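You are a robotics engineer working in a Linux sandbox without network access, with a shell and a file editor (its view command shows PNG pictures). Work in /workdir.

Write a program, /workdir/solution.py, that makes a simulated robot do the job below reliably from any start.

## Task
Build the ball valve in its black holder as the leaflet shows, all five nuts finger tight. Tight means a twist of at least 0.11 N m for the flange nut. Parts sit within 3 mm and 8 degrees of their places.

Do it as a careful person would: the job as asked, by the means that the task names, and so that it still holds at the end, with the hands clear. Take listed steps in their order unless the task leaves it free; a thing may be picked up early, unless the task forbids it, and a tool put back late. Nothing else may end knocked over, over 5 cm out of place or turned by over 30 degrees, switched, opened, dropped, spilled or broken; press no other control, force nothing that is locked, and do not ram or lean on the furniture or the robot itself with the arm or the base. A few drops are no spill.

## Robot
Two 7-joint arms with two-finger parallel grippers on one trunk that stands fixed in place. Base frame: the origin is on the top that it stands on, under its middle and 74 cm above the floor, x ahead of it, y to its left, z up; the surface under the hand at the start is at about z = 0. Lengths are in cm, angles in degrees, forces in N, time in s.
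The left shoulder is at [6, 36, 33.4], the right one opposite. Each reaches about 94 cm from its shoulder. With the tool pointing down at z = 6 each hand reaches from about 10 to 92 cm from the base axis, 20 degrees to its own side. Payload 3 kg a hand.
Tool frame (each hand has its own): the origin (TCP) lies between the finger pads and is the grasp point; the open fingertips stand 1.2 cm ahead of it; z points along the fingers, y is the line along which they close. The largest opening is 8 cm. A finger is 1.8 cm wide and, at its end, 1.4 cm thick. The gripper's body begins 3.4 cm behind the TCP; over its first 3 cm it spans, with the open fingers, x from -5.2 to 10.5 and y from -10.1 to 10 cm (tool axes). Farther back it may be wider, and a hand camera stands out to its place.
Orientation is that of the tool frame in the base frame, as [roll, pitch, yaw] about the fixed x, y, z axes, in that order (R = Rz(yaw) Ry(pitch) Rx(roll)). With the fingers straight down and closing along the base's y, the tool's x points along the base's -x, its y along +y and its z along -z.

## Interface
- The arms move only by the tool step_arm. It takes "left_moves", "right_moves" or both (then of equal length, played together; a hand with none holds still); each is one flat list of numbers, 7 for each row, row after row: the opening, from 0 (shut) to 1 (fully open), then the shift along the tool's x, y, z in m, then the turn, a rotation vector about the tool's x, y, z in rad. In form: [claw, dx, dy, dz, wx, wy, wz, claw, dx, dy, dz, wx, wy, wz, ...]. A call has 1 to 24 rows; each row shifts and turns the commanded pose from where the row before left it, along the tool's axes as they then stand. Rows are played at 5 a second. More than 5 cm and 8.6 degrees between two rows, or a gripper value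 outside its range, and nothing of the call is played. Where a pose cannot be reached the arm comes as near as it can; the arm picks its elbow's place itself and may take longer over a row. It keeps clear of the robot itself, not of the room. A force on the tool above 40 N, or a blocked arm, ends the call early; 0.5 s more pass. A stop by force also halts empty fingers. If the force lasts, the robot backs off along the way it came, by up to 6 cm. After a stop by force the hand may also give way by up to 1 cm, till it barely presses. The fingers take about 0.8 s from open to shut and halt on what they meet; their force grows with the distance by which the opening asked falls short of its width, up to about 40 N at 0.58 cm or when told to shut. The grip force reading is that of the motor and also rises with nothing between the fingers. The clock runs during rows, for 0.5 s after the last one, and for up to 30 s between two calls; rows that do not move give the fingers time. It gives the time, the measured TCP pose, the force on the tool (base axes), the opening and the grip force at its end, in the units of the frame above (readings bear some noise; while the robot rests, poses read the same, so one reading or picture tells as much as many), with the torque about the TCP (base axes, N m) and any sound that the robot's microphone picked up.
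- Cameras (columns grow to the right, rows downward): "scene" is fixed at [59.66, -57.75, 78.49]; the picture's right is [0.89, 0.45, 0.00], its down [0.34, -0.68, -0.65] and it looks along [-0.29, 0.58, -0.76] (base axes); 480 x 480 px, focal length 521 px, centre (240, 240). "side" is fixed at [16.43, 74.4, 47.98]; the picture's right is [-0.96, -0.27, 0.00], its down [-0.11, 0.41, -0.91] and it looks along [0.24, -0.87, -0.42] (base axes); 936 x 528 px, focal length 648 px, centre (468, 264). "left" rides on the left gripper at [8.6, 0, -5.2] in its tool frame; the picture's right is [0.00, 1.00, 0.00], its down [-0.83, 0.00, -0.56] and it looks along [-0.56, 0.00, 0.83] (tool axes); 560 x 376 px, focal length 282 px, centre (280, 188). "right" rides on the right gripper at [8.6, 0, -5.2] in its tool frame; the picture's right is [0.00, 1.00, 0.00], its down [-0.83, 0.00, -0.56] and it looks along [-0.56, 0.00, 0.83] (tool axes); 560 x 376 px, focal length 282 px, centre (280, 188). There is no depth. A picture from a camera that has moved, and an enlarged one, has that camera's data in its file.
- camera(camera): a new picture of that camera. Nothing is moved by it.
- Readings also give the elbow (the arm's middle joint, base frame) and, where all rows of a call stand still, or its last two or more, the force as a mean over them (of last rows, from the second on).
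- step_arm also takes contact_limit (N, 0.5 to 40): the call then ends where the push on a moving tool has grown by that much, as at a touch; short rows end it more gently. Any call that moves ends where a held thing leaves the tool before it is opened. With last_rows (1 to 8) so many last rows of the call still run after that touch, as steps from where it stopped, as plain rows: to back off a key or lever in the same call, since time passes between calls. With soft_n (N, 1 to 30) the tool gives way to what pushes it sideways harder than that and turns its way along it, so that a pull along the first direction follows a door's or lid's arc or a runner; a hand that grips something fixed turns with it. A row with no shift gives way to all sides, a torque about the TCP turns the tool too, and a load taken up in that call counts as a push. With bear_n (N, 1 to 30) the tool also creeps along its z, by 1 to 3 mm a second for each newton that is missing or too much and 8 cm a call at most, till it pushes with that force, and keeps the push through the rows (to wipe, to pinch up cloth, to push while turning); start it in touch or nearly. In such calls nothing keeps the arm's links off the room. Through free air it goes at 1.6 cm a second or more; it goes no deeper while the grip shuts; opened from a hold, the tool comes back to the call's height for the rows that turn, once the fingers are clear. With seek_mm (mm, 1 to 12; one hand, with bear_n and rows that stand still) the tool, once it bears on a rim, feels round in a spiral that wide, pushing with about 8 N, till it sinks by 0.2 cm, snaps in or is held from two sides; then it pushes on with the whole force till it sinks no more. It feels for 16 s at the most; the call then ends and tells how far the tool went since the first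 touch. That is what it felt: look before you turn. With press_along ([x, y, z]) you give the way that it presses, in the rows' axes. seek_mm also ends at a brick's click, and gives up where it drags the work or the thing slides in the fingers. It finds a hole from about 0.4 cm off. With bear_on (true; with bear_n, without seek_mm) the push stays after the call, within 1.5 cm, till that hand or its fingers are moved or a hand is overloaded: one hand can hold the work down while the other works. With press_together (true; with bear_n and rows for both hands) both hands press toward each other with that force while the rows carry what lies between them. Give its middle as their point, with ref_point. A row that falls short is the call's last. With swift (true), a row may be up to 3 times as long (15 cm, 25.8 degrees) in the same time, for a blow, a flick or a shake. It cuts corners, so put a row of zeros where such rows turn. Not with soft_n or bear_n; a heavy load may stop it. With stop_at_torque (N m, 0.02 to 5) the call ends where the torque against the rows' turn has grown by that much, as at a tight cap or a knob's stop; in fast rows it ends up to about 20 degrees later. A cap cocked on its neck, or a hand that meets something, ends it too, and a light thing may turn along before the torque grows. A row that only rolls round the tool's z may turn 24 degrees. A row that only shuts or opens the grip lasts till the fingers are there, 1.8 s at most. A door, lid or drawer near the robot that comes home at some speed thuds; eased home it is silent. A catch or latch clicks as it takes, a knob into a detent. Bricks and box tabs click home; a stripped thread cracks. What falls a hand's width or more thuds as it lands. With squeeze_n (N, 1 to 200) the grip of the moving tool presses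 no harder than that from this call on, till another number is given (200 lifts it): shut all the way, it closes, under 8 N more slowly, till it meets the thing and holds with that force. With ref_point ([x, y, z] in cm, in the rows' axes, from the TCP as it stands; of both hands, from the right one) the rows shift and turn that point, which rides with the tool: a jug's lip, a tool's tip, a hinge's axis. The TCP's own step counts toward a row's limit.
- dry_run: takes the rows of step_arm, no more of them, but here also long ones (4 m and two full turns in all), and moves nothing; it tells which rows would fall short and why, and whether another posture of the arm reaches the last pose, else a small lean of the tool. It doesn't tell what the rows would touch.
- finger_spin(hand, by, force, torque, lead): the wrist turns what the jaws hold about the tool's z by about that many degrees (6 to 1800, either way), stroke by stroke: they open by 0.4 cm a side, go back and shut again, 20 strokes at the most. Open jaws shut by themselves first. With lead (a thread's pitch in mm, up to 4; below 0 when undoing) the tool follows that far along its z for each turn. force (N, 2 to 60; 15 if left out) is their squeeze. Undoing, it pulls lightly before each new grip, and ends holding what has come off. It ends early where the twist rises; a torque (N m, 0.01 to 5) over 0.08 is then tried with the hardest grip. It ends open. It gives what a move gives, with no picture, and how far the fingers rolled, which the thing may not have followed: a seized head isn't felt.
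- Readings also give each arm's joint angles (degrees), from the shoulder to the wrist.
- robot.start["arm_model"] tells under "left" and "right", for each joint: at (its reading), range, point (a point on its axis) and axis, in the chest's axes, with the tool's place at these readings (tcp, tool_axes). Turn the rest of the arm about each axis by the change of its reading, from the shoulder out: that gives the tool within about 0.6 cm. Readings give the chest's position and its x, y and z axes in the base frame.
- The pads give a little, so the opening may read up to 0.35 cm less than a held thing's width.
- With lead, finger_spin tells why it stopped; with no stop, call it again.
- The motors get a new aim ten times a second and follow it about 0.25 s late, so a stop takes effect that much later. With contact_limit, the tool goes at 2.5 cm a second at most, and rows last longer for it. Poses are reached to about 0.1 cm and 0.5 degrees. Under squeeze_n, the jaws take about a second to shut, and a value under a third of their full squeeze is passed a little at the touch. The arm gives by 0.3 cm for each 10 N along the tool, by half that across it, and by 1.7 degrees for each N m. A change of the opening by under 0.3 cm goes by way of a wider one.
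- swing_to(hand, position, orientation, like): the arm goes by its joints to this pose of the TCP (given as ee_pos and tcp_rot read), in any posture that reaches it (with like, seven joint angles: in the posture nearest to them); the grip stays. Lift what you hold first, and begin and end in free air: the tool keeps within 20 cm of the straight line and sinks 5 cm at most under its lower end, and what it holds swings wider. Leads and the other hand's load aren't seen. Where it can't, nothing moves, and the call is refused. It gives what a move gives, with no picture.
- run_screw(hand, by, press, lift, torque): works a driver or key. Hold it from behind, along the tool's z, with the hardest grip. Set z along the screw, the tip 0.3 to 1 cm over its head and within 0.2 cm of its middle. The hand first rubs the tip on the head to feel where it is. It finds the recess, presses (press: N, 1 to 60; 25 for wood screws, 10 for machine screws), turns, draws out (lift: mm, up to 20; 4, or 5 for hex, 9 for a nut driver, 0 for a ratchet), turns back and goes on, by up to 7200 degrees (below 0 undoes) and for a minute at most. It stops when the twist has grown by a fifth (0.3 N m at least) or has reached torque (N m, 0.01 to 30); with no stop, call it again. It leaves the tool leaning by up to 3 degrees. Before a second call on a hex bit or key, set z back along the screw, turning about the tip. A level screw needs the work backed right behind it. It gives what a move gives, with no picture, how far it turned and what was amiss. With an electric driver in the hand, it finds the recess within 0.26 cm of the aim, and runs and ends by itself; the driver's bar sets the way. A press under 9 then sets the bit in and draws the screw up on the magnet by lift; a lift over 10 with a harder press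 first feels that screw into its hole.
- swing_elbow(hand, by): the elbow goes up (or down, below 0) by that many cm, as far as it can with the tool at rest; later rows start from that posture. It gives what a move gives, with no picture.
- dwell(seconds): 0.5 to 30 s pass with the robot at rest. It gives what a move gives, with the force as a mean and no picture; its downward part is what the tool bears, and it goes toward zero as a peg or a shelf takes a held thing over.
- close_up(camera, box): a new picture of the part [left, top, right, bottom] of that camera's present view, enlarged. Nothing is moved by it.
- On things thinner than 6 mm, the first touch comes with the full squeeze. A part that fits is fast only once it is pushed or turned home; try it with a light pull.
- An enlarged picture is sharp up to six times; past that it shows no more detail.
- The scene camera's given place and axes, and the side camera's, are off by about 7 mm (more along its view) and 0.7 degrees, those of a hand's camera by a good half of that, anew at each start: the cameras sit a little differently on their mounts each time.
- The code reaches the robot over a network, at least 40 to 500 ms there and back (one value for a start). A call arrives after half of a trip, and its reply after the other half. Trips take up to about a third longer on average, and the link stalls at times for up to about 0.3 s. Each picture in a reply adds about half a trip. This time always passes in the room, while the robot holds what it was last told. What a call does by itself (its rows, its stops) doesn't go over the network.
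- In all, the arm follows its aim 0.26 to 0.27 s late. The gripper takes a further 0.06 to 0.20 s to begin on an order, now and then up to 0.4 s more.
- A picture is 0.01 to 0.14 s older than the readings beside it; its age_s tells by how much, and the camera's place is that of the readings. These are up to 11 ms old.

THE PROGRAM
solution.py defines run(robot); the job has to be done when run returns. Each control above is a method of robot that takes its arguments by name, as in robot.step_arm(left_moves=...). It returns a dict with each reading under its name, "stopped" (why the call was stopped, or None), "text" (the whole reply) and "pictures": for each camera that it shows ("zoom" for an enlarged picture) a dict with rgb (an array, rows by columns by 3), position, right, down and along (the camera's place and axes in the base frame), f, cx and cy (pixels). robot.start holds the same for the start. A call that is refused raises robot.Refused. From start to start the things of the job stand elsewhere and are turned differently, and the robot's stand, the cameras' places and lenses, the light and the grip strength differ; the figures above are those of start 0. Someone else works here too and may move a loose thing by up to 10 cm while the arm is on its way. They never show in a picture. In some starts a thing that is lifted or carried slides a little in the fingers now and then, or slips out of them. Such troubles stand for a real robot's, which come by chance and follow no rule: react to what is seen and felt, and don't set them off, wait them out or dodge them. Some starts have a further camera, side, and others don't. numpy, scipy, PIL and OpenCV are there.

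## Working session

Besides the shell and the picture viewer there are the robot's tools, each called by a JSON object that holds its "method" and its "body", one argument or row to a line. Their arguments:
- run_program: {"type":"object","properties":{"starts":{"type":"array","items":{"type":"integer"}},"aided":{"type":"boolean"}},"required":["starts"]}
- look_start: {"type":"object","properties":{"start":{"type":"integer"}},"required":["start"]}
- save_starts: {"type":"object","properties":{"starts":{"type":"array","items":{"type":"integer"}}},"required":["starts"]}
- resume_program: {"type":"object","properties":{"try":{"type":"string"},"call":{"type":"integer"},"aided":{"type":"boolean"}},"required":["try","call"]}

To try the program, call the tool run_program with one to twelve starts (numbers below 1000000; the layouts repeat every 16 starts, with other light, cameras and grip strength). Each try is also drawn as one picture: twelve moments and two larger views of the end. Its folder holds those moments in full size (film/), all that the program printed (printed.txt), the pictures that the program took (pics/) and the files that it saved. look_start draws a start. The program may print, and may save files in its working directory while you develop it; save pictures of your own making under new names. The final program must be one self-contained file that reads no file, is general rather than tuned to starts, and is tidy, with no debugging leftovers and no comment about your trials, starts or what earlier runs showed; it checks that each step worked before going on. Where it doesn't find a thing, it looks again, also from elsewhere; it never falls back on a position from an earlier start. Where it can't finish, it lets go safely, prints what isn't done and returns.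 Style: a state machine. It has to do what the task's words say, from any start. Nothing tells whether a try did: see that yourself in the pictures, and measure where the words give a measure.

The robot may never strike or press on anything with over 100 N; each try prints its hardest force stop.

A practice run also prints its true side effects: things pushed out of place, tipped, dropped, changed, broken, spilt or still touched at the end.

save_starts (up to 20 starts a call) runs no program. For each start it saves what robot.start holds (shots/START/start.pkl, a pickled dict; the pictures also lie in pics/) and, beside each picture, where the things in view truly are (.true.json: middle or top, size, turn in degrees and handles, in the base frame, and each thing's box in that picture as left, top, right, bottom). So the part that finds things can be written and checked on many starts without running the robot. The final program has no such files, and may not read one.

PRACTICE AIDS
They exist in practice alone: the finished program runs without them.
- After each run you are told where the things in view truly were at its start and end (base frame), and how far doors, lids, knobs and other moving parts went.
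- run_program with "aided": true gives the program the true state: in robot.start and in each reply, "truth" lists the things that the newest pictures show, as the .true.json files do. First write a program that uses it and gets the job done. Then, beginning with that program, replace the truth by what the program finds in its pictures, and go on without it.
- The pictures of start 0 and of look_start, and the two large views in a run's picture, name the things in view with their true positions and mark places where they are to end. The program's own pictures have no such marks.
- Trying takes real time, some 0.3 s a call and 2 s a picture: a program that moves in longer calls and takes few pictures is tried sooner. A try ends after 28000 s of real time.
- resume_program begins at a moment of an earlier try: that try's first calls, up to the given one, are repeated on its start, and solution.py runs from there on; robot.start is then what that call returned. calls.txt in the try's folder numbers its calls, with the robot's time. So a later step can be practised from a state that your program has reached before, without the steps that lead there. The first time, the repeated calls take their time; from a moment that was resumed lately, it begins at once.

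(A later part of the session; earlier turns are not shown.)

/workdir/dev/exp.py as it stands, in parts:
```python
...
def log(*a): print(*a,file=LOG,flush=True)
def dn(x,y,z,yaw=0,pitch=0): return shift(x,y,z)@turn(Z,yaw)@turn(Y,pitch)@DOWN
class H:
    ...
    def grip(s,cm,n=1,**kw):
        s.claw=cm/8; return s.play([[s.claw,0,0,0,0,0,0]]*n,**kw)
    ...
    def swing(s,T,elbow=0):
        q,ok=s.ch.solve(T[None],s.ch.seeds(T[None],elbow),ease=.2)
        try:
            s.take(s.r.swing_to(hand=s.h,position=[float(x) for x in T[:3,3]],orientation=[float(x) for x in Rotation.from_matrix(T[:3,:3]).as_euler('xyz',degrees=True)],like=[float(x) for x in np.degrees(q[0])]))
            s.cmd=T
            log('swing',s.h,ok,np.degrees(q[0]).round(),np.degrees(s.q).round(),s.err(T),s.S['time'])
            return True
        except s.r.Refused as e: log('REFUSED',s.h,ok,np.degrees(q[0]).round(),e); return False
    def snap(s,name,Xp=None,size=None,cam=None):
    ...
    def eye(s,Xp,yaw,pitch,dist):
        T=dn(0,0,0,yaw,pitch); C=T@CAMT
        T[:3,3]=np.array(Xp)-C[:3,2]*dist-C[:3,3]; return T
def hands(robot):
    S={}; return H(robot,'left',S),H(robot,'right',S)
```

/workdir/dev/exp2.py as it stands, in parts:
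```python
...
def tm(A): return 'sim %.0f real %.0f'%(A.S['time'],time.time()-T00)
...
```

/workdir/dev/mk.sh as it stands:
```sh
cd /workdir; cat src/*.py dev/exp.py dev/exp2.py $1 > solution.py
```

{"method": "resume_program", "body": {
  "try": "009_start0",
  "call": 177,
  "aided": true
}}

```text
start 0: the program crashed; ended at 350 s after 64 calls; force stops 1, the hardest at 40 N; side effects: none; picture: runs/011_start0/film.png
truly, at the start (base frame, cm): valve seat middle [29.5, 17.5, 2.7], turned -90.0 degrees; valve seat middle [29.5, 24.0, 2.7], turned -90.0 degrees; valve ball middle [22.2, 5.1, 5.8], turned 38.0 degrees; thrust washer middle [37.0, 17.5, 1.8], turned -90.0 degrees; bonnet gasket middle [41.9, 25.3, 1.5], turned -91.0 degrees; valve bonnet middle [9.1, -20.8, 1.6], turned -77.0 degrees; packing ring middle [45.0, 2.1, 0.4], turned -151.0 degrees; gland bush middle [16.8, -23.5, 0.6], turned -166.0 degrees; valve lever middle [36.1, -20.2, 1.6], turned -101.0 degrees; steel washer middle [43.5, 17.5, 1.7], turned -90.0 degrees; flange nut middle [18.3, -0.9, 0.6], turned -80.0 degrees; flange nut middle [35.0, -9.3, 0.6], turned 123.0 degrees; flange nut middle [62.0, -22.3, 0.6], turned -164.0 degrees; flange nut middle [44.1, -5.6, 0.6], turned -36.0 degrees; flange nut middle [39.2, -35.1, 1.4], turned -19.0 degrees; leaflet middle [62.1, 5.6, 13.3], turned -96.0 degrees
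truly, at the end (base frame, cm): valve ball middle [36.0, 1.0, 7.4], turned 87.0 degrees; bonnet gasket middle [36.0, 1.0, 6.4], turned -90.0 degrees; valve bonnet middle [36.0, 1.0, 8.1], turned -90.0 degrees; packing ring middle [36.0, 1.0, 8.9], turned -148.0 degrees; gland bush middle [16.8, -23.5, 0.6], turned -166.0 degrees; valve lever middle [36.1, -20.2, 1.6], turned -101.0 degrees; steel washer middle [43.5, 17.5, 1.7], turned -90.0 degrees; flange nut middle [18.3, -0.9, 0.6], turned -80.0 degrees; flange nut middle [35.0, -9.3, 0.6], turned 123.0 degrees; flange nut middle [62.0, -22.3, 0.6], turned -164.0 degrees; flange nut middle [34.1, -2.5, 8.0], turned 36.0 degrees; flange nut middle [39.2, -35.1, 1.4], turned -19.0 degrees; ball valve housing middle [36.0, 1.0, 5.0], turned -90.0 degrees; drive plate middle [17.8, -88.5, 3.8], turned -70.0 degrees
Traceback (most recent call last):
  File "solution.py", line 623, in run
    g=inverse(P)@pick(A,name,P@g,w)
                 ~~~~^^^^^^^^^^^^^^
  File "solution.py", line 584, in pick
    G=A.pose; assert A.opening>.3
                     ^^^^^^^^^^^^
AssertionError
```

```bash
cd /workdir; R=$(ls -d runs/* | tail -1); grep -v "^swing\|  exact\|  at \|lifted" $R/log.txt | sed "s/('bonnet gasket[^)]*), ('valve bonnet[^)]*),//" | cut -c1-330 ; tail -1 $R/calls.txt
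```

```text
a [34.14 -2.48  9.97] phi -0.2 1.24 39.9 sim 215 real 7 [1.  0.5 0.1] [-0.01, -0.01, -0.01] [('ball', [36.0, 1.0, 7.4], 90.0, 0), (' nut', [34.1, -2.6, 9.2], 32.0, 0)]
b [34.13 -2.55  9.67] phi 45.3 2.13 0.1 sim 218 real 13 [ 0.2  0.5 -0.1] [0.01, -0.01, 0.02] [('ball', [36.0, 1.0, 7.4], 90.0, 0), (' nut', [34.1, -2.5, 8.8], 32.0, 0)]
s0 [34.13 -2.58  9.55] phi 45.5 2.06 0.0 sim 224 real 29 [-0.3 -0.2 -0.2] [-0.03, 0.01, -0.02] [('ball', [36.0, 0.9, 7.4], 90.0, 0), (' nut', [34.1, -2.5, 8.7], -126.0, 0)]
s1 [34.12 -2.56  9.52] phi 45.7 2.06 0.0 sim 231 real 40 [ 0.1 -0.6  0.9] [-0.01, 0.01, -0.04] 
s2 [34.14 -2.57  9.43] phi 45.4 2.06 0.0 sim 237 real 53 [-1.  -0.8 -1. ] [0.02, 0.04, -0.01] 
s3 [34.11 -2.56  9.32] phi 45.4 2.06 0.1 sim 243 real 66 [ 0.8 -0.2 -0.2] [0.0, -0.01, -0.01] 
s4 [34.12 -2.53  9.29] phi 45.6 2.06 0.1 sim 249 real 78 [0.2 0.2 0. ] [0.01, 0.01, -0.04] [('ball', [36.0, 0.9, 7.4], 90.0, 0), (' nut', [34.1, -2.5, 8.5], -131.0, 0)]
s5 [34.18 -2.58  9.2 ] phi 45.4 2.06 0.1 sim 255 real 91 [0.3 0.2 0.6] [0.0, 0.01, 0.01] 
s6 [34.11 -2.57  9.12] phi 45.6 2.11 0.1 sim 261 real 104 [-0.4  0.1 -0.1] [-0.01, -0.01, 0.04] 
s7 [34.14 -2.59  9.01] phi 45.6 2.11 0.1 sim 267 real 113 [-0.5  0.  -0.1] [-0.01, 0.01, -0.02] 
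s8 [34.16 -2.54  8.97] phi 45.6 2.11 0.0 sim 273 real 128 [ 0.2 -0.1  0.8] [0.0, 0.03, -0.02] [('ball', [36.0, 1.0, 7.4], 89.0, 0), (' nut', [34.1, -2.5, 8.3], -71.0, 0)]
s9 [34.13 -2.54  8.88] phi 45.4 2.11 0.1 sim 279 real 145 [0.2 0.2 0.2] [0.02, -0.01, 0.0] 
s10 [34.14 -2.57  8.78] phi 45.6 2.11 0.1 sim 285 real 163 [ 0.1 -0.5 -0.5] [0.02, -0.01, -0.01] 
s11 [34.09 -2.51  8.7 ] phi 45.4 2.11 0.0 sim 291 real 179 [-0.6  0.8  0. ] [0.01, 0.04, 0.01] 
   ! ['stopped in row 14 (right hand): the torque grew by the amount asked; the commanded pose is now the measured one']
s12 [34.1  -2.64  8.71] phi 22.8 1.61 40.1 sim 296 real 191 [-0.2 -2.4  0.5] [-0.06, 0.03, 0.06] [('ball', [36.0, 1.0, 7.4], 87.0, 0), (' nut', [34.1, -2.5, 8.0], 37.0, 0)]
g [34.14 -2.48  8.77] phi 0.0 1.61 40.1 sim 300 real 198 [-0.8 -0.2  0.1] [-0.02, 0.02, 0.0] [('ball', [36.0, 1.0, 7.4], 87.0, 0), (' nut', [34.1, -2.5, 8.0], 38.0, 0)]
   ! ['stopped in row 7 (right hand): the force on the tool passed its limit at 40 N (the readings are from after the stop); the commanded pose is now the measured one']
t [34.11 -2.44  8.84] phi -7.2 1.28 40.0 sim 302 real 206 [-1.   0.5  1.3] [-0.04, -0.05, 0.06] [('ball', [36.0, 1.0, 7.4], 87.0, 0), (' nut', [34.1, -2.5, 8.0], 35.0, 0)]
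   ! ['touch']
pick pack 1.88 40.1 [0.2 0.3 0.2]
  down [ 0.03 -0.    0.01 -0.06 -0.08  0.1 ] [ 0.4 -0.1  0.1]
truth [('valve ball', [36.0, 1.0, 7.4], 87.0, 0),  ('packing ring', [36.0, 1.0, 8.9], -148.0, 0), ('flange nut', [34.1, -2.5, 8.0], 36.0, 0)]
sim 330 real 245
REFUSED left [ True] [ 70.  19.  10. 114.  -5.  47.   6.] it found no way there; nothing moved
   ! ['left hand out of reach, approached as far as the arm can: row 5 (row 5: the arm would meet the other arm; short by 1.8 cm and 0.0 degrees)']
   ! ['left hand out of reach, approached as far as the arm can: row 1 (row 1: the arm would meet the other arm; short by 4.1 cm and 0.0 degrees)']
   ! ['left hand out of reach, approached as far as the arm can: row 1 (row 1: the arm would meet the other arm; short by 4.3 cm and 0.0 degrees)']
   ! ['left hand out of reach, approached as far as the arm can: row 1 (row 1: the arm would meet the other arm; short by 4.3 cm and 0.0 degrees)']
   ! ['left hand out of reach, approached as far as the arm can: row 1 (row 1: the arm would meet the other arm; short by 4.2 cm and 0.0 degrees)']
   ! ['left hand out of reach, approached as far as the arm can: row 1 (row 1: the arm would meet the other arm; short by 4.2 cm and 0.0 degrees)']
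   ! ['left hand out of reach, approached as far as the arm can: row 1 (row 1: the arm would meet the other arm; short by 4.3 cm and 0.0 degrees)']
pick bush 0.0 31.7 [-0.4 -0.5  0.1]
240 350.2 s step_arm
```

```bash
cd /workdir
cat > dev/e2.py <<'E'
def park(A):
    s=1 if A.h=='left' else -1
    return A.swing(dn(6,72*s,45,90*s))
def run(robot):
    L,R=hands(robot); truth={}
    def note(p):
        for t in p['truth'] or []: truth[(t['name'],tuple(t['centre']))]=t
    for A,O,y in ((L,R,16),(R,L,-36)):
        park(O); A.grip(0)
        A.swing(A.eye([32,y,0],0,34.2,52)); p=A.snap('wide_'+A.h); note(p)
        k=0
        for v0 in (0,117,234):
            for u0 in (70,210,) if 0 else (72,280-105+0,278):
                pass
        for v0 in (0,118,236):
            for u0 in (82,268):
                r=robot.close_up(camera=A.h,box=[u0,v0,u0+210,v0+140]); p=list(r['pictures'].values())[0]; p['tool']=A.pose; p['truth']=r.get('truth'); note(p)
                pickle.dump(p,open('tile_%s%d.pkl'%(A.h,k),'wb')); k+=1
        hs=[t for t in truth.values() if 'housing' in t['name']]
        c=np.array(hs[0]['centre'][:2]+[2]) if hs else np.array([34,0,2])
        s=-1 if A is L else 1; az=np.degrees(np.arctan2(c[1]+36*s,c[0]-6))
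        A.grip(8)
        for i,(yw,pt,d) in enumerate([(az,30,30),(az-75,10,28),(az+75,10,28),(az,-5,30)]):
            if A.swing(A.eye(c,yw,pt,d)): note(A.snap('cal_%s%d'%(A.h,i),c,21))
        log(tm(A))
        for k,t in enumerate(list(truth.values())):
            x,y,z=t['centre']
            if t['name'] in('leaflet','ball valve housing') or abs(y)>75 or not 0<x<68: continue
            dl,dr=np.hypot(x-6,y-36),np.hypot(x-6,y+36)
            mine='left' if (dl<dr and dl>28) or dr<28 else 'right'
            if mine!=A.h or (t['name']=='flange nut' and t['tilt']==0 and k%2): continue
            az=np.degrees(np.arctan2(y+36*s,x-6))
            for i,(yw,pt) in enumerate([(az-40,8),(az+40,8)]):
                if A.swing(A.eye(t['centre'],yw,pt,34)): A.snap('part_%s_%d_%d'%(t['name'].split()[-1] if 'washer' not in t['name'] else t['name'].split()[0],k,i),t['centre'],max(t['size'])*1.3+6)
        log(tm(A))
    pickle.dump(list(truth.values()),open('truth.pkl','wb'))
E
python3 - <<'E'
import re
s=open('/workdir/dev/e2.py').read()
s=s.replace("""        for v0 in (0,117,234):
            for u0 in (70,210,) if 0 else (72,280-105+0,278):
                pass
""","")
open('/workdir/dev/e2.py','w').write(s)
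E
sh dev/mk.sh dev/e2.py
```

```text
(no output)
```

{"method": "run_program", "body": {
  "starts": [1,2,6,11],
  "aided": true
}}

```text
start 1: the program ran to its end; ended at 114 s after 85 calls; force stops 0; side effects: none; picture: runs/012_start1/film.png
truly, at the start (base frame, cm): valve seat middle [29.5, 27.5, 2.7], turned -90.0 degrees; valve seat middle [29.5, 34.0, 2.7], turned -90.0 degrees; valve ball middle [31.7, 46.7, 6.6], turned -8.0 degrees; thrust washer middle [37.0, 27.5, 1.8], turned -90.0 degrees; bonnet gasket middle [40.5, 37.6, 1.8], turned -92.0 degrees; valve bonnet middle [24.0, -24.9, 2.3], turned -178.0 degrees; packing ring middle [39.9, -1.1, 1.0], turned -6.0 degrees; gland bush middle [42.7, -5.4, 1.4], turned -178.0 degrees; valve lever middle [43.7, -17.3, 2.1], turned -96.0 degrees; steel washer middle [44.8, 29.4, 0.9], turned -88.0 degrees; flange nut middle [20.7, 17.2, 0.6], turned -172.0 degrees; flange nut middle [50.4, -25.4, 0.6], turned 171.0 degrees; flange nut middle [34.5, -15.8, 1.4], turned 73.0 degrees; flange nut middle [17.0, -29.0, 0.6], turned -19.0 degrees; flange nut middle [49.0, -3.1, 0.8], turned 176.0 degrees; leaflet middle [59.6, 20.9, 13.3], turned -89.0 degrees
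truly, at the end (base frame, cm): valve seat middle [29.5, 27.5, 2.7], turned -90.0 degrees; valve seat middle [29.5, 34.0, 2.7], turned -90.0 degrees; valve ball middle [31.7, 46.7, 6.6], turned -8.0 degrees; thrust washer middle [37.0, 27.5, 1.8], turned -90.0 degrees; bonnet gasket middle [40.5, 37.6, 1.8], turned -92.0 degrees; valve bonnet middle [24.0, -24.9, 2.3], turned -178.0 degrees; packing ring middle [39.9, -1.1, 1.0], turned -6.0 degrees; gland bush middle [42.7, -5.4, 1.4], turned -178.0 degrees; valve lever middle [43.7, -17.3, 2.1], turned -96.0 degrees; steel washer middle [44.8, 29.4, 0.9], turned -88.0 degrees; flange nut middle [20.7, 17.2, 0.6], turned -172.0 degrees; flange nut middle [50.4, -25.4, 0.6], turned 171.0 degrees; flange nut middle [34.5, -15.8, 1.4], turned 73.0 degrees; flange nut middle [17.0, -29.0, 0.6], turned -19.0 degrees; flange nut middle [49.0, -3.1, 0.8], turned 176.0 degrees; ball valve housing middle [36.0, 11.0, 5.0], turned -90.0 degrees

start 2: the program ran to its end; ended at 116 s after 88 calls; force stops 0; side effects: none; picture: runs/012_start2/film.png
truly, at the start (base frame, cm): valve seat middle [15.6, -2.1, 2.7], turned -45.0 degrees; valve seat middle [11.0, 2.5, 2.7], turned -45.0 degrees; valve ball middle [25.6, 15.5, 5.8], turned 13.0 degrees; thrust washer middle [20.9, 3.2, 1.8], turned -45.0 degrees; bonnet gasket middle [10.7, 13.6, 1.5], turned -23.0 degrees; valve bonnet middle [34.9, -34.8, 2.0], turned -159.0 degrees; packing ring middle [25.3, -15.8, 0.4], turned 1.0 degrees; gland bush middle [51.7, -11.8, 1.1], turned -19.0 degrees; valve lever middle [47.7, -25.8, 1.3], turned -56.0 degrees; steel washer middle [21.0, 10.5, 0.9], turned -36.0 degrees; flange nut middle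 [44.0, -8.8, 0.6], turned 153.0 degrees; flange nut middle [50.6, -37.2, 1.4], turned -67.0 degrees; flange nut middle [44.0, -37.0, 1.4], turned 129.0 degrees; flange nut middle [43.3, -55.3, 0.6], turned 61.0 degrees; flange nut middle [28.5, -43.0, 0.6], turned 162.0 degrees; leaflet middle [53.7, 8.0, 13.3], turned -47.0 degrees
truly, at the end (base frame, cm): valve seat middle [15.6, -2.1, 2.7], turned -45.0 degrees; valve seat middle [11.0, 2.5, 2.7], turned -45.0 degrees; valve ball middle [25.6, 15.5, 5.8], turned 13.0 degrees; thrust washer middle [20.9, 3.2, 1.8], turned -45.0 degrees; bonnet gasket middle [10.7, 13.6, 1.5], turned -23.0 degrees; valve bonnet middle [34.9, -34.8, 2.0], turned -159.0 degrees; packing ring middle [25.3, -15.8, 0.4], turned 1.0 degrees; gland bush middle [51.7, -11.8, 1.1], turned -19.0 degrees; valve lever middle [47.7, -25.8, 1.3], turned -56.0 degrees; steel washer middle [21.0, 10.5, 0.9], turned -36.0 degrees; flange nut middle [44.0, -8.8, 0.6], turned 153.0 degrees; flange nut middle [50.6, -37.2, 1.4], turned -67.0 degrees; flange nut middle [44.0, -37.0, 1.4], turned 129.0 degrees; flange nut middle [43.3, -55.3, 0.6], turned 61.0 degrees; flange nut middle [28.5, -43.0, 0.6], turned 162.0 degrees; ball valve housing middle [31.8, -9.2, 5.0], turned -45.0 degrees

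start 6: the program ran to its end; ended at 134 s after 91 calls; force stops 0; side effects: none; picture: runs/012_start6/film.png
truly, at the start (base frame, cm): valve seat middle [24.5, 22.5, 2.7], turned -90.0 degrees; valve seat middle [24.5, 29.0, 2.7], turned -90.0 degrees; valve ball middle [35.9, 42.3, 6.6], turned -125.0 degrees; thrust washer middle [32.0, 22.5, 1.8], turned -90.0 degrees; bonnet gasket middle [34.9, 30.7, 1.5], turned -89.0 degrees; valve bonnet middle [12.9, 5.5, 1.6], turned -169.0 degrees; packing ring middle [37.8, -31.9, 1.2], turned 52.0 degrees; gland bush middle [37.6, -3.6, 0.6], turned -41.0 degrees; valve lever middle [36.7, -21.4, 1.7], turned -82.0 degrees; steel washer middle [36.7, 22.2, 0.9], turned -95.0 degrees; flange nut middle [33.2, 17.3, 0.8], turned -10.0 degrees; flange nut middle [12.5, -5.9, 0.6], turned -158.0 degrees; flange nut middle [27.9, -33.2, 1.0], turned -112.0 degrees; flange nut middle [18.8, -6.4, 1.0], turned 62.0 degrees; flange nut middle [23.3, -15.2, 1.4], turned 132.0 degrees; leaflet middle [58.6, 0.0, 13.3], turned -92.0 degrees
truly, at the end (base frame, cm): valve seat middle [24.5, 22.5, 2.7], turned -90.0 degrees; valve seat middle [24.5, 29.0, 2.7], turned -90.0 degrees; valve ball middle [35.9, 42.3, 6.6], turned -125.0 degrees; thrust washer middle [32.0, 22.5, 1.8], turned -90.0 degrees; bonnet gasket middle [34.9, 30.7, 1.5], turned -89.0 degrees; valve bonnet middle [12.9, 5.5, 1.6], turned -169.0 degrees; packing ring middle [37.8, -31.9, 1.2], turned 52.0 degrees; gland bush middle [37.6, -3.6, 0.6], turned -41.0 degrees; valve lever middle [36.7, -21.4, 1.7], turned -82.0 degrees; steel washer middle [36.7, 22.2, 0.9], turned -95.0 degrees; flange nut middle [33.2, 17.3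, 0.8], turned -10.0 degrees; flange nut middle [12.5, -5.9, 0.6], turned -158.0 degrees; flange nut middle [27.9, -33.2, 1.0], turned -112.0 degrees; flange nut middle [18.8, -6.4, 1.0], turned 62.0 degrees; flange nut middle [23.3, -15.2, 1.4], turned 132.0 degrees; ball valve housing middle [31.0, 6.0, 5.0], turned -90.0 degrees

start 11: the program ran to its end; ended at 110 s after 87 calls; force stops 0; side effects: none; picture: runs/012_start11/film.png
truly, at the start (base frame, cm): valve seat middle [29.5, 22.5, 2.7], turned -90.0 degrees; valve seat middle [29.5, 29.0, 2.7], turned -90.0 degrees; valve ball middle [56.6, 31.8, 1.2], turned 83.0 degrees; thrust washer middle [37.0, 22.5, 1.8], turned -90.0 degrees; bonnet gasket middle [37.8, 35.7, 1.5], turned -94.0 degrees; valve bonnet middle [25.4, -11.7, 2.4], turned -35.0 degrees; packing ring middle [24.4, -3.1, 0.4], turned -80.0 degrees; gland bush middle [41.8, -8.3, 1.4], turned 149.0 degrees; valve lever middle [43.4, -23.0, 2.1], turned -94.0 degrees; steel washer middle [41.7, 26.7, 0.9], turned -95.0 degrees; flange nut middle [51.2, -28.5, 0.6], turned 58.0 degrees; flange nut middle [34.7, -19.5, 1.4], turned -98.0 degrees; flange nut middle [24.7, 12.0, 0.6], turned 175.0 degrees; flange nut middle [35.8, -28.2, 1.4], turned -22.0 degrees; flange nut middle [19.4, -26.6, 0.6], turned 115.0 degrees; leaflet middle [60.6, -3.2, 13.3], turned -93.0 degrees
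truly, at the end (base frame, cm): valve seat middle [29.5, 22.5, 2.7], turned -90.0 degrees; valve seat middle [29.5, 29.0, 2.7], turned -90.0 degrees; valve ball middle [56.6, 31.8, 1.2], turned 83.0 degrees; thrust washer middle [37.0, 22.5, 1.8], turned -90.0 degrees; bonnet gasket middle [37.8, 35.7, 1.5], turned -94.0 degrees; valve bonnet middle [25.4, -11.7, 2.4], turned -35.0 degrees; packing ring middle [24.4, -3.1, 0.4], turned -80.0 degrees; gland bush middle [41.8, -8.3, 1.4], turned 149.0 degrees; valve lever middle [43.4, -23.0, 2.1], turned -94.0 degrees; steel washer middle [41.7, 26.7, 0.9], turned -95.0 degrees; flange nut middle [51.2, -28.5, 0.6], turned 58.0 degrees; flange nut middle [34.7, -19.5, 1.4], turned -98.0 degrees; flange nut middle [24.7, 12.0, 0.6], turned 175.0 degrees; flange nut middle [35.8, -28.2, 1.4], turned -22.0 degrees; flange nut middle [19.4, -26.6, 0.6], turned 115.0 degrees; leaflet middle [60.6, -3.2, 13.3], turned -93.0 degrees
```

```bash
cd /workdir; for R in $(ls -d runs/* | tail -4); do echo $R $(grep -c REFUSED $R/log.txt) $(grep "^sim" $R/log.txt) $(stat -c %y $R/truth.pkl | cut -c12-19); done
```

```text
runs/012_start1 5 sim 24 real 25 sim 45 real 46 sim 70 real 71 sim 114 real 112 06:22:05
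runs/012_start11 3 sim 21 real 23 sim 53 real 54 sim 77 real 78 sim 110 real 112 06:22:06
runs/012_start2 2 sim 21 real 23 sim 50 real 52 sim 74 real 76 sim 116 real 120 06:22:13
runs/012_start6 3 sim 24 real 25 sim 74 real 71 sim 102 real 99 sim 134 real 132 06:22:23
```

```bash
cd /workdir; ls; ls src dev runs; wc -l src/*.py dev/*.py; cat src/a_head.py src/b_shapes.py
```

```text
dev
pics
runs
shots
solution.py
src
start0
v
dev:
_all.py
cal1.py
common0.py
dims.py
e1.py
e2.py
exp.py
exp2.py
lib0.py
mk.sh
mont.py
mount0.pkl
tile.py
vis.py

runs:
002_start0
003_start0
004_start0
005_start0
006_start0
007_start0
008_start0
009_start0
010_start0
011_start0
012_start1
012_start11
012_start2
012_start6

src:
a_head.py
b_shapes.py
d_vision.py
f_kinematics.py
   91 src/a_head.py
  207 src/b_shapes.py
  140 src/d_vision.py
   64 src/f_kinematics.py
  502 dev/_all.py
   56 dev/cal1.py
   21 dev/common0.py
   32 dev/dims.py
   35 dev/e1.py
   33 dev/e2.py
   66 dev/exp.py
   36 dev/exp2.py
   29 dev/lib0.py
    8 dev/mont.py
   17 dev/tile.py
   35 dev/vis.py
 1372 total
"""Assemble the ball valve in its holder with two arms.

Lengths are in cm and angles in degrees.  Poses are 4 x 4 matrices in the base frame.
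"""
import itertools
from dataclasses import dataclass, field

import cv2
import numpy as np
from scipy import ndimage
from scipy.spatial.transform import Rotation

# ---------------------------------------------------------------- geometry

X, Y, Z = np.eye(3)


def unit(v):
    v = np.asarray(v, float)
    return v / np.maximum(np.linalg.norm(v, axis=-1, keepdims=True), 1e-12)


def frame(origin=(0, 0, 0), rotation=None):
    pose = np.eye(4)
    pose[:3, 3] = origin
    if rotation is not None:
        pose[:3, :3] = rotation
    return pose


def shift(x=0.0, y=0.0, z=0.0):
    return frame((x, y, z))


def turn(axis, degrees):
    return frame(rotation=cv2.Rodrigues(unit(axis) * np.radians(degrees))[0])


def inverse(pose):
    return frame(-pose[:3, :3].T @ pose[:3, 3], pose[:3, :3].T)


def apply(pose, points):
    return np.asarray(points, float) @ pose[:3, :3].T + pose[:3, 3]


def rotvec(rotation):
    return Rotation.from_matrix(rotation[:3, :3]).as_rotvec()


def angle_of(rotation):
    return np.degrees(np.arccos(np.clip((np.trace(rotation[:3, :3]) - 1) / 2, -1, 1)))


def angle_between(a, b):
    return np.degrees(np.arccos(np.clip(unit(a) @ unit(b), -1, 1)))


def yaw_of(pose):
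    return np.degrees(np.arctan2(pose[1, 0], pose[0, 0]))


def tilt_of(pose):
    return angle_between(pose[:3, 2], Z)


def wrap(degrees, period=360.0):
    return (degrees + period / 2) % period - period / 2


def distance(a, b):
    return float(np.linalg.norm(a[:3, 3] - b[:3, 3]))


def align(a, b):
    """The shortest turn that takes direction a to direction b."""
    axis = np.cross(a, b)
    if np.linalg.norm(axis) < 1e-9:
        axis = np.cross(a, X if abs(a[0]) < 0.9 else Y)
    return turn(axis, angle_between(a, b))


def nudged(pose, step):
    """The pose shifted by step[:3] and turned about its origin by step[3:] (rad), in base axes."""
    return frame(pose[:3, 3] + step[:3], cv2.Rodrigues(np.array(step[3:], float))[0] @ pose[:3, :3])


def between(a, b, share):
    return nudged(a, share * np.r_[b[:3, 3] - a[:3, 3], rotvec(b[:3, :3] @ a[:3, :3].T)])


# ---------------------------------------------------------------- shapes


class Outline:
    """A convex polygon grown by a radius: a circle, a rounded rectangle or a hexagon."""

    def __init__(self, corners, radius=0.0):
        self.corners = np.array(corners, float).reshape(-1, 2)
        self.radius = radius
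        sides = np.roll(self.corners, -1, axis=0) - self.corners
        self.normals = unit(sides[:, ::-1] * [1, -1])

    def depth(self, xy):
        """How far points lie inside; negative outside."""
        if len(self.corners) == 1:
            return self.radius - np.hypot(xy[..., 0] - self.corners[0, 0], xy[..., 1] - self.corners[0, 1])
        beyond = xy @ self.normals.T - (self.corners * self.normals).sum(1)
        if self.radius == 0:
            return -beyond.max(-1)
        return self.radius - np.linalg.norm(np.maximum(beyond, 0), axis=-1) - np.minimum(beyond.max(-1), 0)

    def sample(self, spacing):
        """Points along the outline and their outward normals."""
        if len(self.corners) == 1:
            angles = np.linspace(0, 2 * np.pi, 4 * max(4, round(1.57 * self.radius / spacing)), endpoint=False)
            normals = np.c_[np.cos(angles), np.sin(angles)]
            return self.corners + self.radius * normals, normals
        points, normals = [], []
        for a, b, n, n_next in zip(self.corners, np.roll(self.corners, -1, axis=0),
                                   self.normals, np.roll(self.normals, -1, axis=0)):
            count = max(2, round(np.linalg.norm(b - a) / spacing))
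            for share in (np.arange(count) + 0.5) / count:
                points.append(a + share * (b - a) + self.radius * n)
                normals.append(n)
            count = round(1.57 * self.radius / spacing)
            for share in (np.arange(count) + 0.5) / max(count, 1):
                normals.append(unit(n + share * (n_next - n)))
                points.append(b + self.radius * normals[-1])
        return np.array(points), np.array(normals)

    def ridges(self, eye):
        """Where the upright edges of its prism stand as seen from the eye, and their normals."""
        if self.radius == 0:
            return self.corners, unit(self.normals + np.roll(self.normals, 1, axis=0))
        points, normals = [], []
        for side in (1, -1):
            sight = self.corners - eye
            reach = np.maximum(np.linalg.norm(sight, axis=1), self.radius + 1e-6)
            bearing = np.arctan2(sight[:, 0] * 0 + np.cross(np.r_[sight[0], 0], np.c_[sight, reach * 0])[:, 2], sight @ sight[0])
            k = np.argmax(side * bearing)
            angle = np.arctan2(sight[k, 1], sight[k, 0]) + side * (np.pi / 2 + np.arcsin(self.radius / reach[k]))
            normals.append([np.cos(angle), np.sin(angle)])
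            points.append(self.corners[k] + self.radius * np.array(normals[-1]))
        return np.array(points), np.array(normals)


def circle(diameter, x=0.0, y=0.0):
    return Outline([x, y], diameter / 2)


def rectangle(length, width, radius=0.0, x=0.0, y=0.0):
    a, b = length / 2 - radius, width / 2 - radius
    return Outline(np.array([[a, -b], [a, b], [-a, b], [-a, -b]]) + [x, y], radius)


def hexagon(flats):
    angles = np.radians(np.arange(6) * 60)
    return Outline(np.c_[np.cos(angles), np.sin(angles)] * flats / np.sqrt(3))


@dataclass
class Slab:
    """An outline drawn out from z = low to z = high, less its holes.

    edges names those that show in a picture: t(op), b(ottom), s(ides) and h(oles).
    """
    outline: Outline
    low: float
    high: float
    holes: tuple = ()
    edges: str = "tbsh"
    pose: np.ndarray = field(default_factory=lambda: np.eye(4))

    def depth(self, points):
        local = apply(inverse(self.pose), points)
        depth = np.minimum(local[..., 2] - self.low, self.high - local[..., 2])
        depth = np.minimum(depth, self.outline.depth(local[..., :2]))
        for hole in self.holes:
            depth = np.minimum(depth, -hole.depth(local[..., :2]))
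        return depth

    def hides(self, points, eye):
        """Which of the points this slab hides from the eye."""
        back = inverse(self.pose)
        start = apply(back, points)
        ray = unit(apply(back, eye) - start)
        slope = np.where(np.abs(ray[:, 2]) < 1e-6, 1e-6, ray[:, 2])
        limits = (np.array([[self.low + 0.02], [self.high - 0.02]]) - start[:, 2]) / slope
        middle = self.outline.corners.mean(0)
        size = np.linalg.norm(self.outline.corners[0] - middle) + self.outline.radius
        level = np.maximum((ray[:, :2] ** 2).sum(1), 1e-6)
        nearest = ((middle - start[:, :2]) * ray[:, :2]).sum(1) / level
        near = np.maximum(np.maximum(limits.min(0), nearest - size / np.sqrt(level)), 0.03)
        far = np.minimum(limits.max(0), nearest + size / np.sqrt(level))
        hidden = far > near
        steps = near[hidden, None] + (far - near)[hidden, None] * np.linspace(0, 1, 15)
        xy = start[hidden, None, :2] + steps[..., None] * ray[hidden, None, :2]
        inside = self.outline.depth(xy) > 0.015
        for hole in self.holes:
            inside &= hole.depth(xy) < -0.015
        hidden[hidden] = inside.any(1)
        return hidden

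    def rims(self, spacing):
        """Points, tangents, side normals and face normals of the level edges."""
        found = []
        outlines = [(self.outline, 1, "t" in self.edges, "b" in self.edges)]
        outlines += [(hole, -1, "h" in self.edges, "h" in self.edges and "b" in self.edges) for hole in self.holes]
        for outline, outward, top, bottom in outlines:
            xy, normals = outline.sample(spacing)
            zeros = np.zeros(len(xy))
            for shown, z, face in ((top, self.high, 1), (bottom, self.low, -1)):
                if shown:
                    found.append(np.stack([np.c_[xy, zeros + z], np.c_[-normals[:, 1], normals[:, 0], zeros],
                                           np.c_[outward * normals, zeros], np.outer(zeros + face, Z)]))
        return self._placed(found)

    def uprights(self, eye, spacing):
        """The same for the upright edges, which depend on where the eye is."""
        found = []
        if "s" in self.edges:
            count = max(1, round((self.high - self.low) / spacing))
            heights = self.low + (np.arange(count) + 0.5) / count * (self.high - self.low)
            local_eye = apply(inverse(self.pose), eye)[:2]
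            if self.outline.depth(local_eye) < 0:
                for xy, normal in zip(*self.outline.ridges(local_eye)):
                    found.append(np.array([[[*xy, z], Z, [*normal, 0], unit([*(local_eye - xy), 0])]
                                           for z in heights]).transpose(1, 0, 2))
        return self._placed(found)

    def _placed(self, found):
        edges = np.concatenate(found + [np.zeros((4, 0, 3))], axis=1) @ self.pose[:3, :3].T
        edges[0] += self.pose[:3, 3]
        return edges


class Shape:
    """A rigid body made of slabs."""

    def __init__(self, slabs, spacing=0.15):
        self.slabs = slabs
        self.spacing = spacing
        self.rims = np.concatenate([slab.rims(spacing) for slab in slabs], axis=1)

    def depth(self, points):
        return np.max([slab.depth(points) for slab in self.slabs], axis=0)

    def hides(self, points, eye):
        return np.any([slab.hides(points, eye) for slab in self.slabs], axis=0)

    def contours(self, eye):
        return [slab.uprights(eye, self.spacing) for slab in self.slabs]

    def edges(self, eye):
        """Points and tangents of the edges that show from the eye, all in the body's frame."""
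        points, tangents, sides, faces = np.concatenate([self.rims] + self.contours(eye), axis=1)
        sight = eye - points
        facing = ((sight * sides).sum(1) > 0) | ((sight * faces).sum(1) > 0)
        points, tangents = points[facing], tangents[facing]
        shown = ~self.hides(points, eye)
        return points[shown], tangents[shown]


class BallShape(Shape):
    """Slabs on top of a sphere that is bored along x."""

    def __init__(self, slabs, centre, radius, bore, spacing=0.15):
        super().__init__(slabs, spacing)
        self.centre, self.radius = centre * Z, radius
        self.flat = np.sqrt(radius ** 2 - bore ** 2 / 4)
        mouth = Slab(circle(2 * radius), -self.flat, self.flat, (circle(bore),), "h")
        for side in (90, -90):
            mouth.pose = frame(self.centre) @ turn(Y, side)
            rim = mouth.rims(spacing)
            rim[2] = rim[0] - self.centre
            self.rims = np.concatenate([self.rims, rim], axis=1)

    def depth(self, points):
        return np.maximum(super().depth(points), self.radius - np.linalg.norm(points - self.centre, axis=-1))

    def hides(self, points, eye):
        ray = unit(eye - points)
        nearest = points + ray * np.maximum(((self.centre - points) * ray).sum(1), 0)[:, None]
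        inside = np.linalg.norm(nearest - self.centre, axis=1) < self.radius - 0.02
        return super().hides(points, eye) | (inside & (np.abs(nearest[:, 0]) < self.flat))

    def contours(self, eye):
        sight = eye - self.centre
        axes = align(Z, unit(sight))[:3, :3]
        rise = min(self.radius / np.linalg.norm(sight), 0.9)
        ring = circle(2).sample(self.spacing / self.radius)[1]
        normals = np.c_[ring * np.sqrt(1 - rise ** 2), np.full(len(ring), rise)] @ axes.T
        tangents = np.c_[-ring[:, 1], ring[:, 0], np.zeros(len(ring))] @ axes.T
        facing = np.outer(np.where(np.abs(normals[:, 0]) * self.radius < self.flat, 1, -1), sight)
        return super().contours(eye) + [np.stack([self.centre + self.radius * normals, tangents, facing, facing])]
```

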